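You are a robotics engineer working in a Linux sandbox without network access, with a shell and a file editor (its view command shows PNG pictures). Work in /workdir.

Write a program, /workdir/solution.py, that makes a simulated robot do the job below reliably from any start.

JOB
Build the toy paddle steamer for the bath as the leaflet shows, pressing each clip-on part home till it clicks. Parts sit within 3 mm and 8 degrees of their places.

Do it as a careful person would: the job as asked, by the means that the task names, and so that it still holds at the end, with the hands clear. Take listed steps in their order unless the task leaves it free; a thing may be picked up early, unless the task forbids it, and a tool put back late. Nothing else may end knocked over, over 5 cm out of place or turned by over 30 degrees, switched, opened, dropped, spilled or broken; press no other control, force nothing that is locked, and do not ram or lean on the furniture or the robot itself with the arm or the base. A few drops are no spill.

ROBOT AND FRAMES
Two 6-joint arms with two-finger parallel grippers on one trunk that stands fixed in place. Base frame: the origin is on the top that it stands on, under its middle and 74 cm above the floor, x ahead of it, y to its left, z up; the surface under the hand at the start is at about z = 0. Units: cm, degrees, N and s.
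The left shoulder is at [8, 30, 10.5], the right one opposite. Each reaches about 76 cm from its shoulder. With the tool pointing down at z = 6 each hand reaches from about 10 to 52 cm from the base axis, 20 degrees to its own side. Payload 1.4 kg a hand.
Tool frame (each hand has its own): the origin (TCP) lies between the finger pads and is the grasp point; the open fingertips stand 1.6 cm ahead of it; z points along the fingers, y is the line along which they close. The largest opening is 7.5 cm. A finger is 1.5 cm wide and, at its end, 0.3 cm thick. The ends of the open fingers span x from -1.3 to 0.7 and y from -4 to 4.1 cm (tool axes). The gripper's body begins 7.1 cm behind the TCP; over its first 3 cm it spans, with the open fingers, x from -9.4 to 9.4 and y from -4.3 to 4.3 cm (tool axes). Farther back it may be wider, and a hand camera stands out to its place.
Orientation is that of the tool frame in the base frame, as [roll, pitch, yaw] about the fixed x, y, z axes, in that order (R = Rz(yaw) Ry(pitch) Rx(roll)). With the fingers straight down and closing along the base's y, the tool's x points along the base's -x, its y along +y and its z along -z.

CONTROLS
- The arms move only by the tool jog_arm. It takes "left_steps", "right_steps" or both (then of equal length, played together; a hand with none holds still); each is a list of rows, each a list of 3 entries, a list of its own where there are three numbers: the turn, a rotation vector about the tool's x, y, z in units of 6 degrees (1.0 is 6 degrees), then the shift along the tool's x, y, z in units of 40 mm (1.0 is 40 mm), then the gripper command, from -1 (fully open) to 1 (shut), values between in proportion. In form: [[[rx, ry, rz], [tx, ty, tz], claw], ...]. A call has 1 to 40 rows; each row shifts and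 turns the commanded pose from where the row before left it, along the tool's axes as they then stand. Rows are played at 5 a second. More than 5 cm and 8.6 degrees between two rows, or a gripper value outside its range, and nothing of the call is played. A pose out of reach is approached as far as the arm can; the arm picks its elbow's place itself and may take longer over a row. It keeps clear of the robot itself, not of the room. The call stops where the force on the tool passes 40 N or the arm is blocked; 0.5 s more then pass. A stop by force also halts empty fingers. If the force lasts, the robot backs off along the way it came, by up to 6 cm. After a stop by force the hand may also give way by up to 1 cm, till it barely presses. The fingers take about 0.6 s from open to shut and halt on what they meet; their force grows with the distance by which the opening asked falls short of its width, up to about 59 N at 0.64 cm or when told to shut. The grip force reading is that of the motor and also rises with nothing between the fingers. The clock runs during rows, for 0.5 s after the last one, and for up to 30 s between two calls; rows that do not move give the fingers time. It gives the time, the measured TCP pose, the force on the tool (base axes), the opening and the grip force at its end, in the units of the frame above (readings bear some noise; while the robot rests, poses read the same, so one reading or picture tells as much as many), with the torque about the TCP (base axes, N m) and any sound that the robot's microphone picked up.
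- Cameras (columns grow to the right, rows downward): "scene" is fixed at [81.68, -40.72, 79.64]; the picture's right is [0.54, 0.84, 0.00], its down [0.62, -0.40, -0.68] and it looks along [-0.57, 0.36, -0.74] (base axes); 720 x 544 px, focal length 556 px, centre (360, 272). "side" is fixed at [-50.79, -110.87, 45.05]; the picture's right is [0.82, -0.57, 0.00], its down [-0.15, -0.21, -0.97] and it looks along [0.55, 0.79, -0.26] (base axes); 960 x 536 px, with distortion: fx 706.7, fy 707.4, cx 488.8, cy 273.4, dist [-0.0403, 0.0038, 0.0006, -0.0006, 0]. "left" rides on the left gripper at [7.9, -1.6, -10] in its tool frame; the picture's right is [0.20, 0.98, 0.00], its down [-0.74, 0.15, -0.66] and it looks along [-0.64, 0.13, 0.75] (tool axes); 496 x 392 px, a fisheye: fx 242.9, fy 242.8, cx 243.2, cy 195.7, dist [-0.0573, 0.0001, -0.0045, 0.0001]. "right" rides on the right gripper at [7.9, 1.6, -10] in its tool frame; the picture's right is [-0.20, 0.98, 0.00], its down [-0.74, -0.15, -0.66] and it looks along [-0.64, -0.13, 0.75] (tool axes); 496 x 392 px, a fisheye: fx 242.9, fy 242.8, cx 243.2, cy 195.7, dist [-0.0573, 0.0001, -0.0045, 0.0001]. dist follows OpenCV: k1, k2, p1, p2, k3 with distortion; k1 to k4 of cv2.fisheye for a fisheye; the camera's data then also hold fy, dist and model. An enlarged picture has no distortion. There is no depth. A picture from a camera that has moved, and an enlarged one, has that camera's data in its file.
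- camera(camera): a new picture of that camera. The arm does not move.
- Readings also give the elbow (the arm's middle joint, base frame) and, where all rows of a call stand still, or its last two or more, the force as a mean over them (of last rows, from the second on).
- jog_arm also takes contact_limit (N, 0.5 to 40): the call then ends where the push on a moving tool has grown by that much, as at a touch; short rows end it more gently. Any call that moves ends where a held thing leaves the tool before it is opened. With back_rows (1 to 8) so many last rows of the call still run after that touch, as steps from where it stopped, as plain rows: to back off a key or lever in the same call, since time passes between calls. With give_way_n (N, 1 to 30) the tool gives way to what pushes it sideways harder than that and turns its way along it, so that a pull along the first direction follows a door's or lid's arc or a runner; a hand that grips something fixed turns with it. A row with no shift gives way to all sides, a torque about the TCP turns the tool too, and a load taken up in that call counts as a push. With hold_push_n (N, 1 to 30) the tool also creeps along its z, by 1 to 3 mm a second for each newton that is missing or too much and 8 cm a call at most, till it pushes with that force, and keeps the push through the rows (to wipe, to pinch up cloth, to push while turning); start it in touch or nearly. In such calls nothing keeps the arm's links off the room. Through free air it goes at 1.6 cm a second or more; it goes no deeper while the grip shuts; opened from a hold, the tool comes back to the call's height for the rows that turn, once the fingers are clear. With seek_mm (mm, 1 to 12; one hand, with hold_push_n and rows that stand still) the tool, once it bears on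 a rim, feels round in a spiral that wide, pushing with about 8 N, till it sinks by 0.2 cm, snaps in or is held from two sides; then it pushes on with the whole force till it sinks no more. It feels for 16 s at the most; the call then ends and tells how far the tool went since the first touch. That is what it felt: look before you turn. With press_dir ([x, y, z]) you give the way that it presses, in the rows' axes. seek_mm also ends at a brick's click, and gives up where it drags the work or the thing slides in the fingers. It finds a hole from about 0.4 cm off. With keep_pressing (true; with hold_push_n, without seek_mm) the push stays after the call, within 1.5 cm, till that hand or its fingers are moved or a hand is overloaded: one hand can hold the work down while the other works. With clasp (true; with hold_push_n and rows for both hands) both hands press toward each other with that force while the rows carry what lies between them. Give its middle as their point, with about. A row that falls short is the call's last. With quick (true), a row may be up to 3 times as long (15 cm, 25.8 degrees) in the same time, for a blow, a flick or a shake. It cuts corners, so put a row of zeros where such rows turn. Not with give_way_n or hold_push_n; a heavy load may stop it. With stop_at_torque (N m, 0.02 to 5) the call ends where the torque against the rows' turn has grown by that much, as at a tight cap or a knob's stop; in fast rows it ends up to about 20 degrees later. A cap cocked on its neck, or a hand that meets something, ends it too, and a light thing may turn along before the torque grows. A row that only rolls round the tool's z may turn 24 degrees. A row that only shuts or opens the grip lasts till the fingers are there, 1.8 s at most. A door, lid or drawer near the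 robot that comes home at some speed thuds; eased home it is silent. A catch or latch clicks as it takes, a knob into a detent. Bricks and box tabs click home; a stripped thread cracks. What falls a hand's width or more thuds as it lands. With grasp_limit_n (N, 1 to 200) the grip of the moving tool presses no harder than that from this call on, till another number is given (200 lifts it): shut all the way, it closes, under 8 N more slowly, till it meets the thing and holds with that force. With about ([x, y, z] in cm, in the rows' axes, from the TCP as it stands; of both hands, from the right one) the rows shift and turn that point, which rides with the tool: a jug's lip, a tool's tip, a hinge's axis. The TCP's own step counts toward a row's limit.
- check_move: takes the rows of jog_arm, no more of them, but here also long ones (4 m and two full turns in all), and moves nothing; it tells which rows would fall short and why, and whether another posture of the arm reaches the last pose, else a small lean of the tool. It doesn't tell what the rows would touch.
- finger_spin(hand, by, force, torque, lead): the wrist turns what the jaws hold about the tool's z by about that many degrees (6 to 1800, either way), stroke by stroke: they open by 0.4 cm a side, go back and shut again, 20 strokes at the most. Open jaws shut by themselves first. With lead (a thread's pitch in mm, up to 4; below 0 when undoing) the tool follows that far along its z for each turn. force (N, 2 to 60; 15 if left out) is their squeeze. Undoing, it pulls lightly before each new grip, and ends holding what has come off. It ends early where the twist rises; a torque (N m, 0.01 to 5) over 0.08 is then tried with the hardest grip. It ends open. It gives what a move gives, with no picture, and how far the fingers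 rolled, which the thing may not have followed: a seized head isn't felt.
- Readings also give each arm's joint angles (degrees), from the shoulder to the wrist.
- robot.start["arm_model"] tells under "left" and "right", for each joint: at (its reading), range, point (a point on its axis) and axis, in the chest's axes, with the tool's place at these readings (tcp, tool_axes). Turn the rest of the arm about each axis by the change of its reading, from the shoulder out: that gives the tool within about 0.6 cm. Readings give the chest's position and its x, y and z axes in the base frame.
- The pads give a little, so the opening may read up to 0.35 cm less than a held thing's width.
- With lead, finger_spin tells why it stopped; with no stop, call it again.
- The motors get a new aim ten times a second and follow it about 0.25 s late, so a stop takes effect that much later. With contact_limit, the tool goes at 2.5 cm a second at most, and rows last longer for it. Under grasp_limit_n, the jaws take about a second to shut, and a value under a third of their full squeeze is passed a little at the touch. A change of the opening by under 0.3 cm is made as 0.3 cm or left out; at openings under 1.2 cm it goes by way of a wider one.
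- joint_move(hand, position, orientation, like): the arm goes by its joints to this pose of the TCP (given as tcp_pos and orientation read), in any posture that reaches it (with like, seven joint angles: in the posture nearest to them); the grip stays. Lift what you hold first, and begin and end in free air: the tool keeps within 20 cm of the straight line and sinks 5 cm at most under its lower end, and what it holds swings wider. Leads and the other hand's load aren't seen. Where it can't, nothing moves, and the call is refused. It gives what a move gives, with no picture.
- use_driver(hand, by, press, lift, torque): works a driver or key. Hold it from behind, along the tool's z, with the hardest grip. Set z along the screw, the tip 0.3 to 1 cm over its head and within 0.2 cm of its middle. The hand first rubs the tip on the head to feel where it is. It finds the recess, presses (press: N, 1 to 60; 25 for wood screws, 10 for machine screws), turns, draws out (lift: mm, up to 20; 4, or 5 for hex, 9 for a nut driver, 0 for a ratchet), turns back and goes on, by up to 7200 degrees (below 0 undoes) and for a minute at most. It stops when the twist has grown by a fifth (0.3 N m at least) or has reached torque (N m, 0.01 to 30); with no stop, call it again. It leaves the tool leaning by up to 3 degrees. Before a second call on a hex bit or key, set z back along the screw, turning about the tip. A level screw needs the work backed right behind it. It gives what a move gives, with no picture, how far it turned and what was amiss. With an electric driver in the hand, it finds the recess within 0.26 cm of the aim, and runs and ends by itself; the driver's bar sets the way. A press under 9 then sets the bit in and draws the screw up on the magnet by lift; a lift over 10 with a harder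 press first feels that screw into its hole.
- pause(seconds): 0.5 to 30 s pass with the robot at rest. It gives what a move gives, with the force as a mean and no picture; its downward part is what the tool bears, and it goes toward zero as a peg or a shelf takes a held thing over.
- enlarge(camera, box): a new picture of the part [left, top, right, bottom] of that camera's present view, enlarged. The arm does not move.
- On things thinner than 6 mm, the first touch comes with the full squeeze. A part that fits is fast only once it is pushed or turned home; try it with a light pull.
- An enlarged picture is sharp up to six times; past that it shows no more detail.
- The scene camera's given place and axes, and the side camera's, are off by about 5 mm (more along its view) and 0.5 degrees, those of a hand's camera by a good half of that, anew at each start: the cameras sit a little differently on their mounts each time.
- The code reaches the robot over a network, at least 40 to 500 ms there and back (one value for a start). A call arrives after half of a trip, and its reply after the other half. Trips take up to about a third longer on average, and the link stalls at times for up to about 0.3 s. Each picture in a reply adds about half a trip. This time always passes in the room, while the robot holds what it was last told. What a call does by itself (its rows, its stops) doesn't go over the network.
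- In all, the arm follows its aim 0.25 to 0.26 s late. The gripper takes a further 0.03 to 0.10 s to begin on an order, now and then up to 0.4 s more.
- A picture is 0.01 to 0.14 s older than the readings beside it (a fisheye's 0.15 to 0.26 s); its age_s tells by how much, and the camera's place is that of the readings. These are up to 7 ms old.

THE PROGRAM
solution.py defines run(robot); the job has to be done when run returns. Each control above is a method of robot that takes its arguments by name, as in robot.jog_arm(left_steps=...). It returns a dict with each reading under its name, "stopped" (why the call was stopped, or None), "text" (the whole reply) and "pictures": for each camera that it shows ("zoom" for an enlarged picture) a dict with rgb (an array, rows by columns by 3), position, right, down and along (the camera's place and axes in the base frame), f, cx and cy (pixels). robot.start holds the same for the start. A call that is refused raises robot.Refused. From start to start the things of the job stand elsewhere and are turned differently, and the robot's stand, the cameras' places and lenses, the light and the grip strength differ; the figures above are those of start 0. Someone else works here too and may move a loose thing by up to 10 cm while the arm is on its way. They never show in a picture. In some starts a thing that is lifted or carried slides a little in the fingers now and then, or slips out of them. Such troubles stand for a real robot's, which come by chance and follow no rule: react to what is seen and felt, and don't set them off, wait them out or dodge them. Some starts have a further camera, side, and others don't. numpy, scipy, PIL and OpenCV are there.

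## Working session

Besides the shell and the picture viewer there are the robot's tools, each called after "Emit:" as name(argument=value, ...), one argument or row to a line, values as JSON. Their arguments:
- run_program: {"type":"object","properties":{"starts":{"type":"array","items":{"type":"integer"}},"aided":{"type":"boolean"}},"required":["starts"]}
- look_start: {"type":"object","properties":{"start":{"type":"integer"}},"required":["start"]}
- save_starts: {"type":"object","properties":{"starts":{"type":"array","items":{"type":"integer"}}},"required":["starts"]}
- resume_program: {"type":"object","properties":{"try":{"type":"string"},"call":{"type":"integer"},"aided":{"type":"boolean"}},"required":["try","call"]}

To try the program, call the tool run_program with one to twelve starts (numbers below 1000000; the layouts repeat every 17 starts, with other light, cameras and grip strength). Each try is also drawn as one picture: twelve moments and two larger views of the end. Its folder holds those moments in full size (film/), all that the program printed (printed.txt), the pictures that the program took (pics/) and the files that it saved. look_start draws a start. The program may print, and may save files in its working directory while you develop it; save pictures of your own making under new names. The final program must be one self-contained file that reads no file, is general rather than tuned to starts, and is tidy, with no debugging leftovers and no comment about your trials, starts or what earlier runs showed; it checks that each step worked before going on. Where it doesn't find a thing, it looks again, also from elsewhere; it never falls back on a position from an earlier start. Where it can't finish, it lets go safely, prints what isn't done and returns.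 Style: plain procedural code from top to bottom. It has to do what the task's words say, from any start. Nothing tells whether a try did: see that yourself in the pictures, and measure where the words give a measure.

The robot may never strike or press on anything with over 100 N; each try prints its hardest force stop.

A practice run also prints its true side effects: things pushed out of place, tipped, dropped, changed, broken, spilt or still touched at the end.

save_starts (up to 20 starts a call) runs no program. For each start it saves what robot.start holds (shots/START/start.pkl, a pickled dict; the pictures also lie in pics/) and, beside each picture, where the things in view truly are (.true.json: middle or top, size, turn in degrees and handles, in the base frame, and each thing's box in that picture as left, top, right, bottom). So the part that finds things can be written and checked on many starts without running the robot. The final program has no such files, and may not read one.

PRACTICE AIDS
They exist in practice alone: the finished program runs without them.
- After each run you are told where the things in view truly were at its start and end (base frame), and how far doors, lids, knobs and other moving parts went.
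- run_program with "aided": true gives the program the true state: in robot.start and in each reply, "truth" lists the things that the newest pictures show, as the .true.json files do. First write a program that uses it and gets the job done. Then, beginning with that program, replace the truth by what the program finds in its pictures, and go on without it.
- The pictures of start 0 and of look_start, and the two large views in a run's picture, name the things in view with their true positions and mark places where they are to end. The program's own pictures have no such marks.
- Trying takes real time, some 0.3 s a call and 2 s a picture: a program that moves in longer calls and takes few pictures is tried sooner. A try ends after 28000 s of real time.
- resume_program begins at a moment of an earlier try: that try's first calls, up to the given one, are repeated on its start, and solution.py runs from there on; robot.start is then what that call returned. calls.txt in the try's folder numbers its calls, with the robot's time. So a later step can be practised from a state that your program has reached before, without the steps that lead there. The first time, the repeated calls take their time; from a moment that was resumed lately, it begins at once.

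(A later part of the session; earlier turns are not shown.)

```bash
cd /workdir && sed -n 2260,2300p runs/038_start562/log.txt | cut -c1-200; echo ....; sed -n 924,1080p runs/038_start562/log.txt | grep -v "   pic\|rested" | cut -c1-220
```

```text
1472.0 #1126 c125 STEP 19 look_over
1472.0 #1126 c125 travel right [ 38.41  27.02 -23.62  79.42 -26.79  14.32] 2 short 0.30 
1472.0 #1127 c125 ODD jog_arm 1127 ['hardest press of base, trunk or arm so far: 34 N']
1478.0 #1128 c125 ODD jog_arm 1128 ['hardest press of base, trunk or arm so far: 34 N']
1479.2 #1129 c125 locate right reach 0.40 support 0.76 n 435 [-0.09  0.01  0.01] [-0.01  0.09  0.09] chi 1.5
1479.2 #1129 c125    pic 401 locate
1479.2 #1130 c125 locate right reach 0.09 support 0.69 n 352 [0.04 0.02 0.22] [-0.02 -0.05 -0.  ] chi 15.9
1479.2 #1130 c125    pic 402 locate
1479.2 #1131 c126 refit barrel support 0.33 n 659 [-0.16 -0.51 -0.  ] [-0.79  0.21  0.4 ]
1479.2 #1131 c126    pic 403 refit_barrel
1479.2 #1131 c126 IS ON? barrel 0.19 free 0.00 colour 0.72 [0.36 0.15 0.  ] [-0.03  0.05  0.13] True False
1479.2 #1131 c126 travel right [-85. -10.   5.  82.  -0.  -0.] 2 short 0.15 
1479.2 #1132 c126 ODD jog_arm 1132 ['hardest press of base, trunk or arm so far: 34 N']
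1486.5 #1132 c126 travel left [-46.66  34.61 -34.17  65.85   0.86  95.12] 1 short 0.29 
1486.5 #1133 c126 ODD jog_arm 1133 ['hardest press of base, trunk or arm so far: 34 N']
1493.6 #1134 c126 ODD jog_arm 1134 ['hardest press of base, trunk or arm so far: 34 N']
1494.8 #1135 c126 locate left reach 0.41 support 0.76 n 376 [-0.13 -0.09  0.08] [ 0.16  0.1  -0.02] chi 3.4
1494.8 #1135 c126    pic 404 locate
1494.8 #1136 c126 locate left reach 0.10 support 0.79 n 289 [ 0.13 -0.01 -0.06] [-0.03 -0.04 -0.02] chi 4.8
1494.8 #1136 c126    pic 405 locate
1494.8 #1137 c127 refit ring support 0.77 n 670 [0.26 0.08 0.  ] [0.04 0.08 0.04]
1494.8 #1137 c127    pic 406 refit_ring
1494.8 #1137 c127 IS ON? ring 0.77 free 0.77 colour 0.91 [0.15 0.11 0.  ] [0.04 0.06 0.03] True False
1494.8 #1137 c127 travel left [ 85. -10.   5.  82.   0.   0.] 1 short 0.40 
1494.8 #1138 c127 ODD jog_arm 1138 ['hardest press of base, trunk or arm so far: 34 N']
1503.3 #1138 c127 travel right [ 29.23  15.59 -13.83  74.75   2.95  40.59] 1 short 0.40 
1503.3 #1139 c127 ODD jog_arm 1139 ['hardest press of base, trunk or arm so far: 34 N']
1508.0 #1140 c127 locate right reach 0.40 support 0.78 n 485 [ 0.04  0.04 -0.  ] [ 0.02 -0.02  0.02] chi 0.2
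1508.0 #1140 c127    pic 407 locate
1508.0 #1141 c127 locate right reach 0.09 support 0.77 n 308 [ 0.09 -0.13 -0.01] [-0.04  0.01 -0.05] chi 9.4
1508.0 #1141 c127    pic 408 locate
1508.0 #1142 c128 refit ring support 0.75 n 670 [0.01 0.47 0.  ] [-0.02 -0.06  0.01]
1508.0 #1142 c128    pic 409 refit_ring
1508.0 #1142 c128 IS ON? ring 0.75 free 0.75 colour 0.96 [0.04 0.43 0.  ] [-0.02 -0.06  0.  ] True False
1508.0 #1142 c128 saved w19.pkl call 1142
1508.0 #1142 c128 travel right [-85. -10.   5.  82.  -0.  -0.] 1 short 0.40 
1508.0 #1143 c128 ODD jog_arm 1143 ['hardest press of base, trunk or arm so far: 34 N']
1513.9 #1143 c128 travel left [-47.44 -15.58  28.27  30.49   0.26  -1.23] 1 short 0.40 
1513.9 #1144 c128 ODD jog_arm 1144 ['hardest press of base, trunk or arm so far: 34 N']
1519.0 #1145 c128 travel left [ 85. -10.   5.  82.   0.   0.] 1 short 0.40 
1519.0 #1146 c128 ODD jog_arm 1146 ['hardest press of base, trunk or arm so far: 34 N']
....
 679.7 #530 c65 STEP 9 guard rss ['207016', '184680']
 679.7 #530 c67 plan guard take 2.01 (best 1.63) put 1.47 total 6.70 (seat best 1.93) h 1 g 1235 0.88 end 17 28 [ 31.1 -32.9   0.9] 1.00
 679.7 #530 c68 plan guard take 1.90 (best 1.50) put 1.52 total 6.64 (seat best 1.93) h 1 g 1235 0.88 end 2 37 [28.1 -5.9  0.9] 1.00
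 679.7 #531 c68    allowed? every row is in reach
 679.7 #531 c68    hover 0.00 [1.6 1.6 1.6 1.6 1.6 1.6 1.6 1.6 1.6 1.6]
 679.7 #531 c68 travel right [ 89.54 -20.1   47.11  64.63 -43.74  90.93] 1 short 0.29 
 691.4 #535 c69 locate right reach 0.45 support 0.78 n 349 [ 0.2  -0.38  0.21] [-0.   -0.09 -0.11] chi 5.6
 691.4 #536 c69 refit guard support 0.85 n 534 [-0.14  0.46 -0.08] [-0.16  0.11  0.14]
 691.4 #536 c69    off [ 0.16 -0.17  1.75] gap 0.20 spare 2.2 True
 694.4 #538 c69 refit guard support 0.82 n 517 [-0.1   0.24 -0.1 ] [-0.16  0.    0.05]
 694.4 #538 c69    off [ 0.04  0.01 -0.02] gap 0.20 spare 2.2 True
 697.1 #540 c69       down 0.36 [-0.01 -0.01  0.4 ] [-0.9 -0.7  1.3]
 698.1 #541 c69       down 0.00 [-0.02  0.    0.03] [0.  0.5 2.4]
 698.1 #541 c69 at grasp [-0.02  0.    0.03] [0.  0.5 2.4]
 700.5 #543 c69 closed gap 0.74 width 0.88 43.90 [ 1.4 -2.  -1.2]
 701.5 #545 c69 refit guard support 0.83 n 393 [0.18 0.1  0.16] [-0.21 -0.01 -0.01]
 701.5 #545 c69 grip off plan [-0.23  0.36  0.01] [ 0.12 -0.03 -0.04]
 701.5 #545 c69    suited turn 0.01 gap 0.30 free 31.6
 701.5 #545 c69    hover 1.00 [0.78 1.04 1.36 1.6  1.6  1.6  1.6  1.6  1.6  1.6 ]
 701.5 #545 c70 travel right [18.28 13.41 25.87 55.14 44.81 85.33] 41 short -1.00 
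 708.9 #547 c70 ODD jog_arm 547 ['the right forearm leant on something, up to 9 N']
 711.1 #548 c70 locate right reach 0.44 support 0.70 n 472 [-0.1   1.23  0.21] [-0.11 -0.14  0.06] chi 31.1
 711.1 #549 c70 refit guard support 0.79 n 398 [ 0.23 -0.09 -0.01] [0.02 0.01 0.06]
 711.1 #549 c70    suited turn 0.01 gap 0.30 free 32.2
 711.1 #550 c70 ODD jog_arm 550 ['the right forearm leant on something, up to 34 N', 'hardest press of base, trunk or arm so far: 34 N']
 714.4 #550 c70 BEAR REFUSED 31.94 [ 0.05 -0.15  0.    2.52  0.67  0.25]
 714.4 #551 c70 ODD jog_arm 551 ['the right forearm leant on something, up to 33 N', 'hardest press of base, trunk or arm so far: 34 N']
 717.0 #551 c70       down 1.84 [2.93 0.78 2.59] [-6.4 -2.  10. ]
 717.0 #552 c70 ODD jog_arm 552 ['the right forearm leant on something, up to 19 N', 'hardest press of base, trunk or arm so far: 34 N']
 718.0 #553 c70 ODD jog_arm 553 ['the right forearm leant on something, up to 37 N', 'hardest press of base, trunk or arm so far: 34 N', 'stopped in row 1 (right hand): the arm was blocked (forearm on something outside);
 718.8 #554 c70 ODD jog_arm 554 ['the right forearm leant on something, up to 13 N', 'hardest press of base, trunk or arm so far: 34 N']
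 719.8 #555 c70 refit guard support 0.39 n 331 [1.92 0.44 1.37] [0.59 0.04 0.04]
 719.8 #555 c70 LOST guard
 719.8 #555 c70 FIND guard [31.56 -4.94  5.27]
 719.8 #556 c71 ODD joint_move 556 ['hardest press of base, trunk or arm so far: 34 N']
 721.6 #556 c71 travel right [-85. -10.   5.  82.  -0.  -0.] 9 short 0.40 
 721.6 #557 c71 ODD jog_arm 557 ['hardest press of base, trunk or arm so far: 34 N']
 727.3 #557 c71 travel left [-20.43   3.41  33.36  28.06 -45.82 -67.64] 1 short 0.40 
 727.3 #558 c71 ODD jog_arm 558 ['hardest press of base, trunk or arm so far: 34 N']
 731.9 #559 c71 ODD jog_arm 559 ['hardest press of base, trunk or arm so far: 34 N']
 733.3 #560 c71 locate left reach 0.43 support 0.79 n 462 [-0.25  0.37 -0.16] [-0.05  0.01  0.05] chi 5.1
 733.3 #562 c71 identify [31.56 -4.94  1.9 ] [('guard', '0.81')]
 733.3 #562 c73 plan guard take 2.01 (best 1.63) put 1.47 total 6.70 (seat best 1.93) h 1 g 1235 0.88 end 8 37 [ 31.1 -32.9   0.9] 1.00
 733.3 #562 c73 plan guard take 0.86 (best 0.86) put 1.93 total 2.79 (seat best 1.93) h 1 g 224 2.30 end 0 1 [47.21 -6.89  5.26] 1.00
 733.3 #562 c73 travel left [ 85. -10.   5.  82.   0.   0.] 1 short 0.40 
 733.3 #563 c73 ODD jog_arm 563 ['hardest press of base, trunk or arm so far: 34 N']
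 740.8 #564 c73    allowed? every row is in reach
 740.8 #564 c73    hover 0.00 [1.35 1.38 1.5  1.6  1.6  1.6  1.6  1.6  1.6  1.6 ]
 740.8 #564 c73 travel right [42.88 12.67  9.02 50.82 -6.3  19.49] 2 short 0.23 
 740.8 #565 c73 ODD jog_arm 565 ['hardest press of base, trunk or arm so far: 34 N']
 746.7 #566 c73 ODD jog_arm 566 ['hardest press of base, trunk or arm so far: 34 N']
 747.9 #567 c73 ODD jog_arm 567 ['hardest press of base, trunk or arm so far: 34 N']
 750.1 #568 c73 locate right reach 0.41 support 0.78 n 460 [ 0.06  0.29 -0.15] [ 0.07 -0.06  0.08] chi 3.8
 750.1 #569 c73 refit guard support 0.82 n 444 [-0.18 -0.04  0.14] [-0.05  0.14 -0.06]
 750.1 #569 c73    off [-0.06 -0.18  1.59] gap 0.07 spare 2.2 True
 750.1 #570 c73 ODD jog_arm 570 ['hardest press of base, trunk or arm so far: 34 N']
 753.1 #571 c73 refit guard support 0.83 n 444 [ 0.14 -0.1  -0.09] [ 0.05  0.02 -0.03]
 753.1 #571 c73    off [-0.04 -0.01  0.06] gap 0.07 spare 2.2 True
 753.1 #572 c73 ODD jog_arm 572 ['hardest press of base, trunk or arm so far: 34 N']
 755.5 #573 c73 ODD jog_arm 573 ['hardest press of base, trunk or arm so far: 34 N']
 756.5 #573 c73       down 0.35 [-0.07 -0.14  0.32] [-1.2  0.4  1.9]
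 756.5 #574 c73 ODD jog_arm 574 ['hardest press of base, trunk or arm so far: 34 N']
 757.5 #574 c73       down 0.00 [-0.23 -0.22  0.03] [-2.2 -1.3  6.5]
 757.5 #574 c73 at grasp [-0.23 -0.22  0.03] [-2.2 -1.3  6.5]
 757.5 #575 c73 ODD jog_arm 575 ['hardest press of base, trunk or arm so far: 34 N']
 758.6 #576 c73 ODD jog_arm 576 ['hardest press of base, trunk or arm so far: 34 N']
 759.8 #576 c73 closed gap 2.26 width 2.30 58.30 [-2.6 -3.4  2.8]
 759.8 #577 c73 ODD jog_arm 577 ['hardest press of base, trunk or arm so far: 34 N']
 760.8 #578 c74 refit guard support 0.85 n 368 [0.2  0.07 0.01] [-0.04 -0.03  0.06]
 760.8 #578 c74 grip off plan [-0.2  -0.57  0.07] [-0.26 -0.02  0.07]
 760.8 #578 c74    suited turn 0.01 gap 0.26 free 8.4
 760.8 #578 c74    hover 0.50 [0.66 1.16 1.4  1.5  1.6  1.6  1.6  1.6  1.6  1.6 ]
 760.8 #578 c74 travel right [ 26.3   47.89 -50.58  83.91  17.77 -62.88] 2 short 0.03 BARRED
 760.8 #578 c74 PUT BACK guard 0.31
 760.8 #578 c74    hover 0.00 [1.6 1.6 1.6 1.6 1.6 1.6 1.6 1.6 1.6 1.6]
 760.8 #578 c74 travel right [45.89  5.78 22.3  44.4  -4.2  13.74] 1 short 0.37 
 760.8 #579 c74 ODD jog_arm 579 ['hardest press of base, trunk or arm so far: 34 N']
 762.8 #580 c74 ODD jog_arm 580 ['hardest press of base, trunk or arm so far: 34 N']
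 765.0 #581 c74 locate right reach 0.41 support 0.80 n 453 [ 0.09  0.04 -0.23] [ 0.06  0.08 -0.01] chi 2.1
 765.0 #582 c74 refit guard support 0.85 n 366 [-0.05 -0.01 -0.06] [-0.03 -0.01  0.02]
 765.0 #582 c74    suited turn 0.00 gap 0.26 free 48.2
 765.0 #583 c74 ODD jog_arm 583 ['hardest press of base, trunk or arm so far: 34 N']
 768.0 #584 c74 ODD jog_arm 584 ['hardest press of base, trunk or arm so far: 34 N']
 769.0 #584 c74       down 0.65 [-0.01 -0.03  0.66] [-0.1  0.4  1.8]
 769.0 #585 c74 ODD jog_arm 585 ['hardest press of base, trunk or arm so far: 34 N']
 769.8 #585 c74       down 0.40 [ 0.01 -0.05  0.45] [-0.5 -0.1  2.3]
 769.8 #586 c74 ODD jog_arm 586 ['hardest press of base, trunk or arm so far: 34 N']
 770.6 #586 c74       down 0.15 [ 0.09 -0.03  0.21] [-1.2  0.7  1.2]
 770.6 #587 c74 ODD jog_arm 587 ['hardest press of base, trunk or arm so far: 34 N']
 771.4 #587 c74       down -0.10 [-0.   -0.05 -0.02] [-0.3  1.5  4.5]
 771.4 #588 c74 ODD jog_arm 588 ['hardest press of base, trunk or arm so far: 34 N']
 772.1 #589 c74 ODD jog_arm 589 ['hardest press of base, trunk or arm so far: 34 N']
 774.0 #590 c74 ODD jog_arm 590 ['hardest press of base, trunk or arm so far: 34 N']
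 775.2 #591 c74 refit guard support 0.83 n 447 [ 0.16 -0.44 -0.07] [0.16 0.12 0.11]
 775.2 #591 c76 plan guard take 2.01 (best 1.63) put 1.47 total 6.70 (seat best 1.93) h 1 g 1235 0.88 end 8 37 [ 31.1 -32.9   0.9] 1.00
 775.2 #591 c76 plan guard take 0.83 (best 0.75) put 1.93 total 2.76 (seat best 1.93) h 1 g 224 2.30 end 0 1 [47.21 -6.89  5.26] 1.00
 775.2 #592 c76    allowed? every row is in reach
 775.2 #592 c76    hover 0.00 [1.6 1.6 1.6 1.6 1.6 1.6 1.6 1.6 1.6 1.6]
 775.2 #592 c76 travel right [45.67  4.75 18.24 48.84 -4.09 13.58] 1 short 0.40 
 775.2 #593 c76 ODD jog_arm 593 ['hardest press of base, trunk or arm so far: 34 N']
 778.4 #594 c76 ODD jog_arm 594 ['hardest press of base, trunk or arm so far: 34 N']
 779.4 #595 c76 ODD jog_arm 595 ['hardest press of base, trunk or arm so far: 34 N']
 781.6 #596 c76 locate right reach 0.40 support 0.79 n 483 [ 0.12  0.08 -0.13] [0.02 0.04 0.06] chi 1.2
 781.6 #597 c76 refit guard support 0.83 n 459 [-0.22  0.17  0.39] [-0.03 -0.11 -0.03]
 781.6 #597 c76    off [-0.01 -0.09  1.62] gap 0.27 spare 2.2 True
 781.6 #598 c76 ODD jog_arm 598 ['hardest press of base, trunk or arm so far: 34 N']
 784.6 #599 c76 refit guard support 0.85 n 467 [ 0.02 -0.07 -0.06] [ 0.02  0.03 -0.05]
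 784.6 #599 c76    off [-0.05  0.06 -0.  ] gap 0.26 spare 2.2 True
 784.6 #600 c76 ODD jog_arm 600 ['hardest press of base, trunk or arm so far: 34 N']
 786.9 #601 c76 ODD jog_arm 601 ['hardest press of base, trunk or arm so far: 34 N']
 787.9 #601 c76       down 0.37 [ 0.   -0.1   0.37] [-0.9  0.   1. ]
 787.9 #602 c76 ODD jog_arm 602 ['hardest press of base, trunk or arm so far: 34 N']
 788.9 #602 c76       down 0.00 [ 0.04 -0.   -0.  ] [-1.   0.   2.4]
 788.9 #602 c76 at grasp [ 0.04 -0.   -0.  ] [-1.   0.   2.4]
 788.9 #603 c76 ODD jog_arm 603 ['hardest press of base, trunk or arm so far: 34 N']
 790.1 #604 c76 ODD jog_arm 604 ['hardest press of base, trunk or arm so far: 34 N']
 791.1 #604 c76 closed gap 2.23 width 2.30 57.80 [-3.7 -3.   2.8]
 791.1 #605 c76 ODD jog_arm 605 ['hardest press of base, trunk or arm so far: 34 N']
 792.1 #606 c76 refit guard support 0.85 n 371 [ 0.27 -0.03  0.27] [ 0.04 -0.    0.07]
 792.1 #606 c76 grip off plan [-0.29  0.02 -0.18] [-0.03 -0.02 -0.07]
 792.1 #606 c76    suited turn 0.01 gap 0.20 free 9.3
 792.1 #606 c76    hover 0.50 [0.66 1.16 1.4  1.5  1.6  1.6  1.6  1.6  1.6  1.6 ]
 792.1 #606 c77 travel right [ 26.39  50.19 -54.66  86.48  18.26 -62.41] 3 short 0.14 
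 792.1 #607 c77 ODD jog_arm 607 ['hardest press of base, trunk or arm so far: 34 N']
 796.3 #608 c77 ODD jog_arm 608 ['hardest press of base, trunk or arm so far: 34 N']
 798.4 #609 c77 locate right reach 0.41 support 0.76 n 408 [ 0.01 -0.13  0.33] [-0.07  0.05  0.13] chi 4.7
 798.4 #609 c77    settled deck 0.82 n 388 [-0.16  0.11 -0.05] [-0.01  0.    0.01]
 798.4 #610 c77 refit guard support 0.83 n 373 [ 0.04 -0.01 -0.01] [ 0.   -0.01  0.  ]
```

View /workdir/runs/038_start562/film.png

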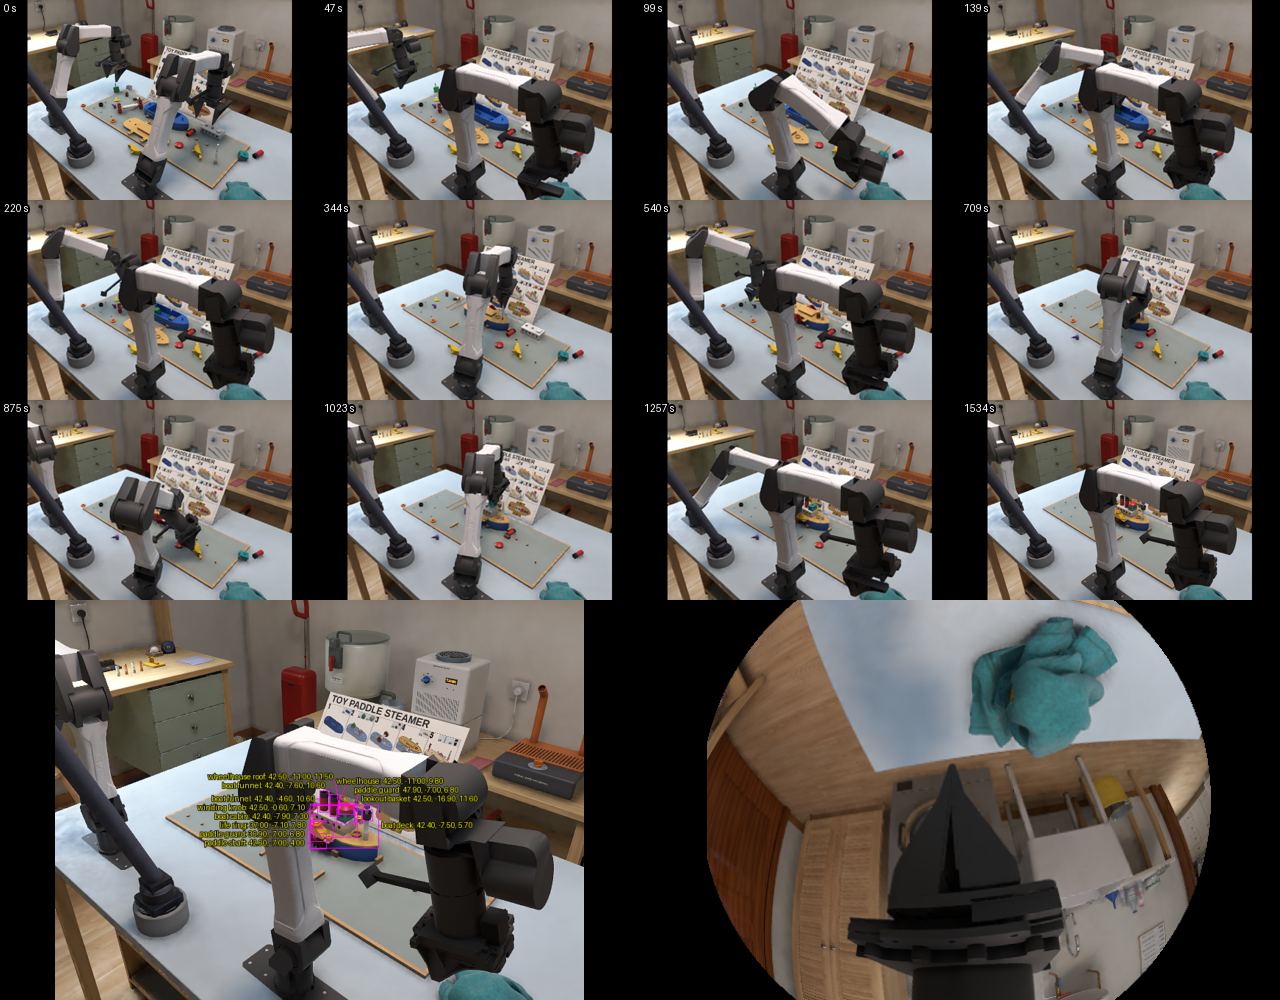

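```bash
cd /workdir && grep -H "IS ON?" runs/03[3-8]*/log.txt | grep "free 0.00" | cut -c1-170; echo; grep -H "IS ON?" runs/03[4-8]*/log.txt | awk '{ if ($7+0 < 0.55) print }' | grep -v "free 0.00" | cut -c1-170 | head -60
```

```text
runs/034_start123/log.txt:1739.3 #991 c174 IS ON? ring 0.00 free 0.00 colour 0.00 [0. 0. 0.] [0. 0. 0.] True False
runs/034_start142/log.txt: 887.8 #614 c74 IS ON? guard 0.84 free 0.00 colour 0.00 [-0.55 -0.28 -1.75] [-0.    0.   -0.03] True True
runs/034_start179/log.txt: 833.5 #603 c93 IS ON? guard 0.00 free 0.00 colour 0.00 [0. 0. 0.] [0. 0. 0.] True True
runs/034_start197/log.txt:1170.2 #804 c134 IS ON? guard 0.00 free 0.00 colour 0.00 [0. 0. 0.] [0. 0. 0.] True True
runs/034_start270/log.txt:1296.9 #947 c134 IS ON? ring 0.00 free 0.00 colour 0.00 [0. 0. 0.] [0. 0. 0.] True False
runs/035_start396/log.txt: 731.7 #508 c76 IS ON? motor 0.18 free 0.00 colour 0.03 [ 0.2  -0.13 -0.55] [-0.02  0.01 -0.21] False False
runs/035_start396/log.txt: 735.6 #512 c77 IS ON? motor 0.17 free 0.00 colour 0.03 [ 0.48 -0.45  0.52] [ 0.01 -0.   -0.13] False False
runs/035_start396/log.txt: 740.6 #516 c78 IS ON? ballast 0.02 free 0.00 colour 1.00 [-0.54  1.21 -1.66] [0.01 0.01 0.01] False False
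runs/035_start396/log.txt: 745.6 #520 c79 IS ON? shaft 0.11 free 0.00 colour 0.22 [-2.63  1.07  0.08] [-0.    0.01 -0.04] False False
runs/035_start396/log.txt: 749.5 #524 c80 IS ON? shaft 0.11 free 0.00 colour 0.19 [6.38 1.21 0.2 ] [-0.01  0.03  0.21] False False
runs/035_start396/log.txt: 754.4 #528 c81 IS ON? ballast 0.03 free 0.00 colour 1.00 [-0.3   0.26 -0.04] [-0.02  0.   -0.01] False False
runs/035_start469/log.txt: 989.5 #668 c76 IS ON? guard 0.00 free 0.00 colour 0.00 [0. 0. 0.] [0. 0. 0.] True True
runs/035_start482/log.txt: 708.4 #560 c65 IS ON? guard 0.00 free 0.00 colour 0.00 [0. 0. 0.] [0. 0. 0.] True True
runs/037_start396/log.txt: 830.1 #555 c13 IS ON? shaft 0.18 free 0.00 colour 0.02 [-0.56  1.05  0.51] [ 0.01 -0.01  0.  ] True False
runs/037_start396/log.txt: 833.9 #559 c14 IS ON? shaft 0.17 free 0.00 colour 0.00 [-3.12  0.76 -0.41] [ 0.02 -0.03  0.  ] True False
runs/038_start562/log.txt:1479.2 #1131 c126 IS ON? barrel 0.19 free 0.00 colour 0.72 [0.36 0.15 0.  ] [-0.03  0.05  0.13] True False
runs/038_start587/log.txt:1107.6 #699 c104 IS ON? guard 0.77 free 0.00 colour 0.00 [-0.48 -0.58 -3.56] [ 0.    0.   -0.01] True True
runs/038_start627/log.txt:1177.1 #876 c123 IS ON? ring 0.00 free 0.00 colour 0.00 [0. 0. 0.] [0. 0. 0.] True False
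runs/038_start668/log.txt: 687.1 #461 c73 IS ON? shaft 0.24 free 0.00 colour 0.17 [ 1.72 -0.2   0.73] [ 0.02  0.02 -0.07] True False
runs/038_start668/log.txt:1755.8 #1127 c156 IS ON? wheelhouse 0.18 free 0.00 colour 0.18 [-0.91 -4.33 -1.88] [ 0.03 -0.01 -0.01] False True
runs/038_start716/log.txt: 383.4 #266 c40 IS ON? shaft 0.42 free 0.00 colour 0.73 [ 3.07 -1.06  0.33] [0.02 0.04 0.05] True False

runs/034_start103/log.txt: 145.5 #129 c22 IS ON? motor 0.75 free 0.75 colour 0.53 [-0.62  0.2   0.47] [-0.1  -0.12  0.15] True False
runs/034_start103/log.txt: 250.5 #211 c39 IS ON? ballast 0.81 free 0.81 colour 0.78 [ 0.85 -0.99  0.41] [ 0.03  0.06 -0.  ] True False
runs/034_start103/log.txt: 297.3 #254 c42 IS ON? shaft 0.79 free 0.80 colour 0.87 [ 1.17 -0.32  0.14] [ 0.06 -0.09  0.06] True False
runs/034_start103/log.txt: 355.6 #296 c45 IS ON? deck 0.83 free 0.84 colour 0.88 [ 0.24 -0.11  0.44] [0.12 0.24 0.11] False False
runs/034_start103/log.txt: 401.9 #338 c48 IS ON? mast 0.86 free 0.86 colour 0.82 [ 0.28 -0.77  0.  ] [-0.01 -0.02  0.05] True True
runs/034_start103/log.txt: 501.3 #413 c57 IS ON? lantern 0.86 free 0.87 colour 0.78 [1.04 0.25 0.  ] [-0.   -0.    0.22] True True
runs/034_start103/log.txt: 552.7 #454 c62 IS ON? barrel 0.81 free 0.81 colour 0.91 [-0.76  0.14 -0.  ] [ 0.11 -0.03  0.1 ] True False
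runs/034_start103/log.txt: 610.2 #495 c65 IS ON? knob 0.79 free 0.79 colour 0.40 [-0.16  1.62  2.49] [ 0.12 -0.01  0.1 ] True True
runs/034_start103/log.txt: 667.8 #537 c69 IS ON? cabin 0.78 free 0.78 colour 0.85 [0.1  0.18 0.46] [ 0.09  0.05 -0.05] True True
runs/034_start103/log.txt: 770.8 #608 c78 IS ON? guard 0.83 free 0.84 colour 0.78 [ 0.05 -0.15 -0.14] [ 0.02 -0.04  0.16] True True
runs/034_start103/log.txt: 869.0 #680 c85 IS ON? guard 0.82 free 0.83 colour 0.79 [ 0.17 -0.49 -0.07] [0.06 0.03 0.01] True True
runs/034_start103/log.txt: 917.6 #718 c88 IS ON? wheelhouse 0.84 free 0.84 colour 0.92 [-0.4  -0.05  0.49] [0.04 0.02 0.07] True True
runs/034_start103/log.txt: 978.6 #764 c95 IS ON? funnel 0.84 free 0.84 colour 0.20 [ 0.21 -0.15  0.  ] [-0.01 -0.01  0.26] True True
runs/034_start123/log.txt: 207.1 #129 c22 IS ON? motor 0.80 free 0.80 colour 0.75 [0.5  0.23 0.64] [-0.    0.04 -0.01] True False
runs/034_start123/log.txt: 299.0 #185 c26 IS ON? ballast 0.79 free 0.85 colour 0.97 [ 0.87 -1.54 -3.07] [-0.06  0.05 -0.13] True False
runs/034_start123/log.txt: 374.4 #232 c30 IS ON? shaft 0.79 free 0.80 colour 0.86 [-11.2   -0.45   0.25] [0.05 0.02 0.06] True False
runs/034_start123/log.txt: 482.2 #290 c34 IS ON? deck 0.83 free 0.84 colour 0.89 [-0.08  0.07  0.27] [0.18 0.21 0.06] False False
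runs/034_start123/log.txt: 553.6 #336 c37 IS ON? mast 0.84 free 0.84 colour 0.72 [ 0.31 -0.64  0.  ] [-0.06 -0.02  0.06] True True
runs/034_start123/log.txt: 626.8 #378 c40 IS ON? lantern 0.86 free 0.86 colour 0.87 [ 0.12  0.63 -0.  ] [-0.1  -0.01  0.19] True True
runs/034_start123/log.txt: 694.0 #419 c45 IS ON? barrel 0.78 free 0.78 colour 0.86 [-0.68  0.22 -0.  ] [-0.   -0.01  0.05] True False
runs/034_start142/log.txt: 172.3 #126 c23 IS ON? motor 0.78 free 0.78 colour 0.63 [0.42 0.56 0.65] [0.   0.07 0.07] True False
runs/034_start142/log.txt: 356.0 #252 c40 IS ON? ballast 0.85 free 0.86 colour 0.67 [-0.07  2.41  0.51] [-0.05 -0.01 -0.16] True False
runs/034_start142/log.txt: 435.7 #313 c44 IS ON? shaft 0.80 free 0.80 colour 0.87 [-11.32  -1.28   0.21] [-0.04 -0.    0.04] True False
runs/034_start142/log.txt: 505.5 #359 c47 IS ON? deck 0.84 free 0.83 colour 0.92 [-0.14 -0.28 -0.06] [ 0.01  0.04 -0.41] True False
runs/034_start142/log.txt: 519.4 #366 c48 IS ON? deck 0.80 free 0.80 colour 0.95 [-0.02 -0.47 -0.12] [ 0.01  0.06 -0.06] True False
runs/034_start142/log.txt: 579.7 #411 c52 IS ON? mast 0.82 free 0.82 colour 0.77 [ 0.05 -0.09  0.  ] [-0.03 -0.04  0.03] True True
runs/034_start142/log.txt: 641.3 #451 c55 IS ON? lantern 0.87 free 0.86 colour 0.82 [-0.16 -0.03 -0.  ] [-0.09 -0.04  0.12] True True
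runs/034_start142/log.txt: 691.0 #488 c59 IS ON? barrel 0.77 free 0.77 colour 0.82 [-0.79 -0.18 -0.  ] [0.07 0.02 0.07] True False
runs/034_start142/log.txt: 756.7 #531 c62 IS ON? knob 0.80 free 0.80 colour 0.49 [-0.38  3.29 11.29] [ 0.06 -0.08  0.07] True True
runs/034_start142/log.txt: 825.1 #577 c66 IS ON? cabin 0.83 free 0.83 colour 0.81 [0.13 0.29 0.1 ] [ 0.03  0.02 -0.02] True True
runs/034_start142/log.txt: 954.8 #657 c79 IS ON? guard 0.83 free 0.82 colour 0.92 [-0.11  1.44  0.42] [0.03 0.05 0.02] True True
runs/034_start160/log.txt: 233.1 #158 c27 IS ON? motor 0.81 free 0.80 colour 0.64 [ 0.72  0.15 -0.03] [-0.06  0.06 -0.05] True False
runs/034_start160/log.txt: 311.7 #206 c30 IS ON? ballast 0.84 free 0.85 colour 0.52 [0.69 2.96 1.03] [-0.11 -0.07  0.1 ] True False
runs/034_start160/log.txt: 374.3 #248 c33 IS ON? shaft 0.80 free 0.79 colour 0.81 [-1.88 -0.19  0.03] [0.   0.07 0.03] True False
runs/034_start160/log.txt: 456.8 #296 c36 IS ON? deck 0.81 free 0.82 colour 0.85 [ 0.38 -0.38  0.61] [0.1  0.31 0.08] False False
runs/034_start160/log.txt: 525.1 #339 c39 IS ON? mast 0.82 free 0.82 colour 0.67 [ 0.33 -0.12  0.  ] [-0.02 -0.02 -0.02] True True
runs/034_start160/log.txt: 612.8 #390 c43 IS ON? lantern 0.86 free 0.87 colour 0.77 [-0.02  0.95  0.  ] [ 0.01 -0.    0.22] True True
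runs/034_start160/log.txt: 682.0 #434 c48 IS ON? barrel 0.83 free 0.79 colour 0.91 [0.66 0.48 0.  ] [0.02 0.01 0.44] True False
runs/034_start160/log.txt: 697.6 #440 c49 IS ON? barrel 0.78 free 0.77 colour 0.87 [ 0.51 -0.39  0.  ] [-0.07 -0.    0.11] True False
runs/034_start160/log.txt: 765.3 #479 c52 IS ON? knob 0.79 free 0.79 colour 0.46 [-0.35 -0.49 -2.38] [-0.12 -0.02  0.24] True False
runs/034_start160/log.txt: 838.5 #523 c55 IS ON? knob 0.77 free 0.77 colour 0.75 [ 0.32  0.76 -0.8 ] [ 0.06  0.04 -0.08] True True
runs/034_start160/log.txt: 921.0 #570 c59 IS ON? cabin 0.79 free 0.79 colour 0.52 [ 0.42 -0.28 -0.49] [0.01 0.03 0.  ] True True
runs/034_start179/log.txt: 156.1 #131 c22 IS ON? motor 0.79 free 0.79 colour 0.75 [0.57 0.25 0.33] [-0.07  0.13  0.01] True False
runs/034_start179/log.txt: 217.3 #179 c25 IS ON? ballast 0.79 free 0.80 colour 0.69 [ 0.61  0.36 -0.14] [-0.08 -0.04 -0.1 ] True False
runs/034_start179/log.txt: 263.7 #218 c28 IS ON? shaft 0.78 free 0.77 colour 0.89 [ 0.57 -0.12  0.63] [ 0.08 -0.02  0.04] True False
runs/034_start179/log.txt: 326.5 #259 c31 IS ON? deck 0.80 free 0.80 colour 0.95 [ 0.62 -0.39  0.04] [0.03 0.36 0.11] False False
runs/034_start179/log.txt: 375.2 #302 c33 IS ON? mast 0.82 free 0.82 colour 0.70 [ 0.08 -0.05  0.  ] [-0.   -0.02  0.2 ] True True
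runs/034_start179/log.txt: 476.8 #371 c42 IS ON? lantern 0.86 free 0.86 colour 0.82 [-0.16  1.3   0.  ] [0.01 0.   0.19] True True
runs/034_start179/log.txt: 530.9 #414 c48 IS ON? barrel 0.80 free 0.79 colour 0.86 [-0.25 -0.34  0.  ] [ 0.03 -0.06  0.04] True False
runs/034_start179/log.txt: 643.0 #485 c71 IS ON? knob 0.78 free 0.77 colour 0.53 [-0.04  1.54  1.72] [ 0.06 -0.03  0.08] True True
runs/034_start179/log.txt: 703.7 #528 c74 IS ON? cabin 0.80 free 0.79 colour 0.79 [0.32 0.07 0.14] [ 0.07  0.04 -0.05] True True
runs/034_start197/log.txt: 221.2 #192 c34 IS ON? motor 0.75 free 0.78 colour 0.72 [-0.31  0.14  0.01] [-0.12  0.08 -0.1 ] True False
runs/034_start197/log.txt: 586.0 #396 c86 IS ON? ballast 0.83 free 0.84 colour 0.65 [ 0.1   2.74 -0.1 ] [-0.08 -0.03 -0.14] True False
runs/034_start197/log.txt: 631.6 #437 c90 IS ON? shaft 0.47 free 0.48 colour 0.80 [-4.37  0.39 -0.45] [0.06 0.12 0.39] True False
runs/034_start197/log.txt: 637.8 #442 c91 IS ON? shaft 0.79 free 0.79 colour 0.81 [-11.43   0.04  -0.16] [0.03 0.04 0.07] True False
runs/034_start197/log.txt: 698.8 #484 c94 IS ON? deck 0.84 free 0.84 colour 0.92 [ 0.24  0.26 -0.  ] [0.05 0.16 0.05] False False
runs/034_start197/log.txt: 745.8 #526 c98 IS ON? mast 0.84 free 0.85 colour 0.69 [ 0.22 -0.08 -0.  ] [-0.03  0.02  0.18] True True
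runs/034_start197/log.txt: 856.9 #598 c109 IS ON? lantern 0.86 free 0.86 colour 0.87 [-0.52  0.58 -0.  ] [0.01 0.02 0.29] True True
runs/034_start197/log.txt: 961.1 #667 c120 IS ON? barrel 0.73 free 0.77 colour 0.62 [ 0.38  0.95 -0.  ] [0.06 0.02 0.07] True False
runs/034_start215/log.txt: 226.4 #218 c41 IS ON? motor 0.75 free 0.73 colour 0.49 [-0.08  0.49  0.56] [-0.11 -0.12  0.04] True False
```

```bash
cd /workdir && grep -H "leant\|blocked (" runs/03[3-8]*/log.txt | cut -c1-230; echo; grep -H "travel" runs/038*/log.txt | awk '{for(i=1;i<=NF;i++) if($i=="short" && $(i+1)+0 < -0.1) print}' | cut -c1-150
```

```text
runs/034_start123/log.txt:1244.6 #706 c135 ODD jog_arm 706 ['the right forearm leant on something, up to 16 N']
runs/034_start123/log.txt:1248.9 #708 c135 ODD jog_arm 708 ['the right forearm leant on something, up to 18 N']
runs/034_start123/log.txt:1252.4 #710 c135 ODD jog_arm 710 ['the right forearm leant on something, up to 18 N']
runs/034_start123/log.txt:1256.1 #712 c135 ODD jog_arm 712 ['the right forearm leant on something, up to 18 N']
runs/034_start123/log.txt:1259.8 #715 c137 ODD jog_arm 715 ['the right forearm leant on something, up to 16 N']
runs/034_start123/log.txt:1267.6 #720 c137 ODD jog_arm 720 ['the right forearm leant on something, up to 20 N']
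runs/034_start123/log.txt:1272.1 #722 c137 ODD jog_arm 722 ['the right forearm leant on something, up to 22 N']
runs/034_start123/log.txt:1275.6 #724 c137 ODD jog_arm 724 ['the right forearm leant on something, up to 24 N']
runs/034_start123/log.txt:1279.4 #726 c138 ODD jog_arm 726 ['the right forearm leant on something, up to 24 N']
runs/034_start123/log.txt:1283.1 #729 c139 ODD jog_arm 729 ['the right forearm leant on something, up to 24 N']
runs/035_start514/log.txt:1112.8 #733 c92 ODD jog_arm 733 ['the right forearm leant on something, up to 16 N']
runs/035_start514/log.txt:1116.7 #735 c92 ODD jog_arm 735 ['the right forearm leant on something, up to 18 N']
runs/035_start514/log.txt:1120.0 #737 c92 ODD jog_arm 737 ['the right forearm leant on something, up to 17 N']
runs/035_start514/log.txt:1123.4 #739 c92 ODD jog_arm 739 ['the right forearm leant on something, up to 17 N']
runs/035_start514/log.txt:1126.7 #742 c93 ODD jog_arm 742 ['the right forearm leant on something, up to 17 N']
runs/038_start562/log.txt: 708.9 #547 c70 ODD jog_arm 547 ['the right forearm leant on something, up to 9 N']
runs/038_start562/log.txt: 711.1 #550 c70 ODD jog_arm 550 ['the right forearm leant on something, up to 34 N', 'hardest press of base, trunk or arm so far: 34 N']
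runs/038_start562/log.txt: 714.4 #551 c70 ODD jog_arm 551 ['the right forearm leant on something, up to 33 N', 'hardest press of base, trunk or arm so far: 34 N']
runs/038_start562/log.txt: 717.0 #552 c70 ODD jog_arm 552 ['the right forearm leant on something, up to 19 N', 'hardest press of base, trunk or arm so far: 34 N']
runs/038_start562/log.txt: 718.0 #553 c70 ODD jog_arm 553 ['the right forearm leant on something, up to 37 N', 'hardest press of base, trunk or arm so far: 34 N', 'stopped in row 1 (right hand): the arm was blocked (forearm on som
runs/038_start562/log.txt: 718.8 #554 c70 ODD jog_arm 554 ['the right forearm leant on something, up to 13 N', 'hardest press of base, trunk or arm so far: 34 N']

runs/038_start562/log.txt: 701.5 #545 c70 travel right [18.28 13.41 25.87 55.14 44.81 85.33] 41 short -1.00 
runs/038_start608/log.txt: 349.7 #273 c49 travel right [ 23.02  25.44 -15.04  76.24   2.27 -65.36] 29 short -0.20 
runs/038_start608/log.txt:1164.1 #846 c107 travel right [ 86.18  33.71 -15.36  67.18   2.62 -90.5 ] 41 short -0.58 
runs/038_start608/log.txt:1180.2 #858 c109 travel right [82.89 26.66 -4.35 63.62  2.7  90.21] 41 short -0.40 
runs/038_start627/log.txt: 123.2 #103 c31 travel right [ 79.71  19.83   6.17  58.54   7.01 -47.47] 41 short -0.22 
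runs/038_start627/log.txt: 553.7 #439 c64 travel right [ 38.92  30.1  -17.53  77.46 -11.24 -95.53] 29 short -0.16 
runs/038_start627/log.txt: 580.3 #462 c76 travel right [-85. -10.   5.  82.  -0.  -0.] 21 short -0.38 
runs/038_start649/log.txt: 678.7 #383 c45 travel left [ -35.02   52.41  -49.68   78.94  -25.05 -111.67] 29 short -0.19 
runs/038_start649/log.txt: 840.0 #457 c51 travel left [  7.28   8.59  32.81  57.1  -36.45 -81.39] 29 short -0.20 
runs/038_start649/log.txt: 886.7 #485 c54 travel left [ -35.24   55.18  -55.27   83.15  -24.47 -111.75] 29 short -0.17 
runs/038_start668/log.txt:1137.0 #752 c105 travel left [-31.81  50.84 -55.53  69.49 -31.16  52.13] 29 short -0.22 
runs/038_start668/log.txt:1240.8 #824 c118 travel left [-82.7   -3.46  46.18  45.35  35.32  84.13] 41 short -0.20 
runs/038_start668/log.txt:1265.0 #838 c119 travel left [-34.17   3.07  34.64 -12.32  29.09 -17.47] 41 short -0.20 
runs/038_start697/log.txt:1560.4 #1173 c134 travel right [ 85.04  40.44 -28.02  66.05  -8.47  51.81] 29 short -0.37 
runs/038_start716/log.txt: 752.5 #497 c57 travel right [ 16.87  23.09 -11.08  80.76 -32.25  92.43] 29 short -0.11 
runs/038_start716/log.txt:1568.9 #1015 c123 travel right [ 83.1   56.08 -53.6   79.2  -43.96  60.75] 21 short -0.32 
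```

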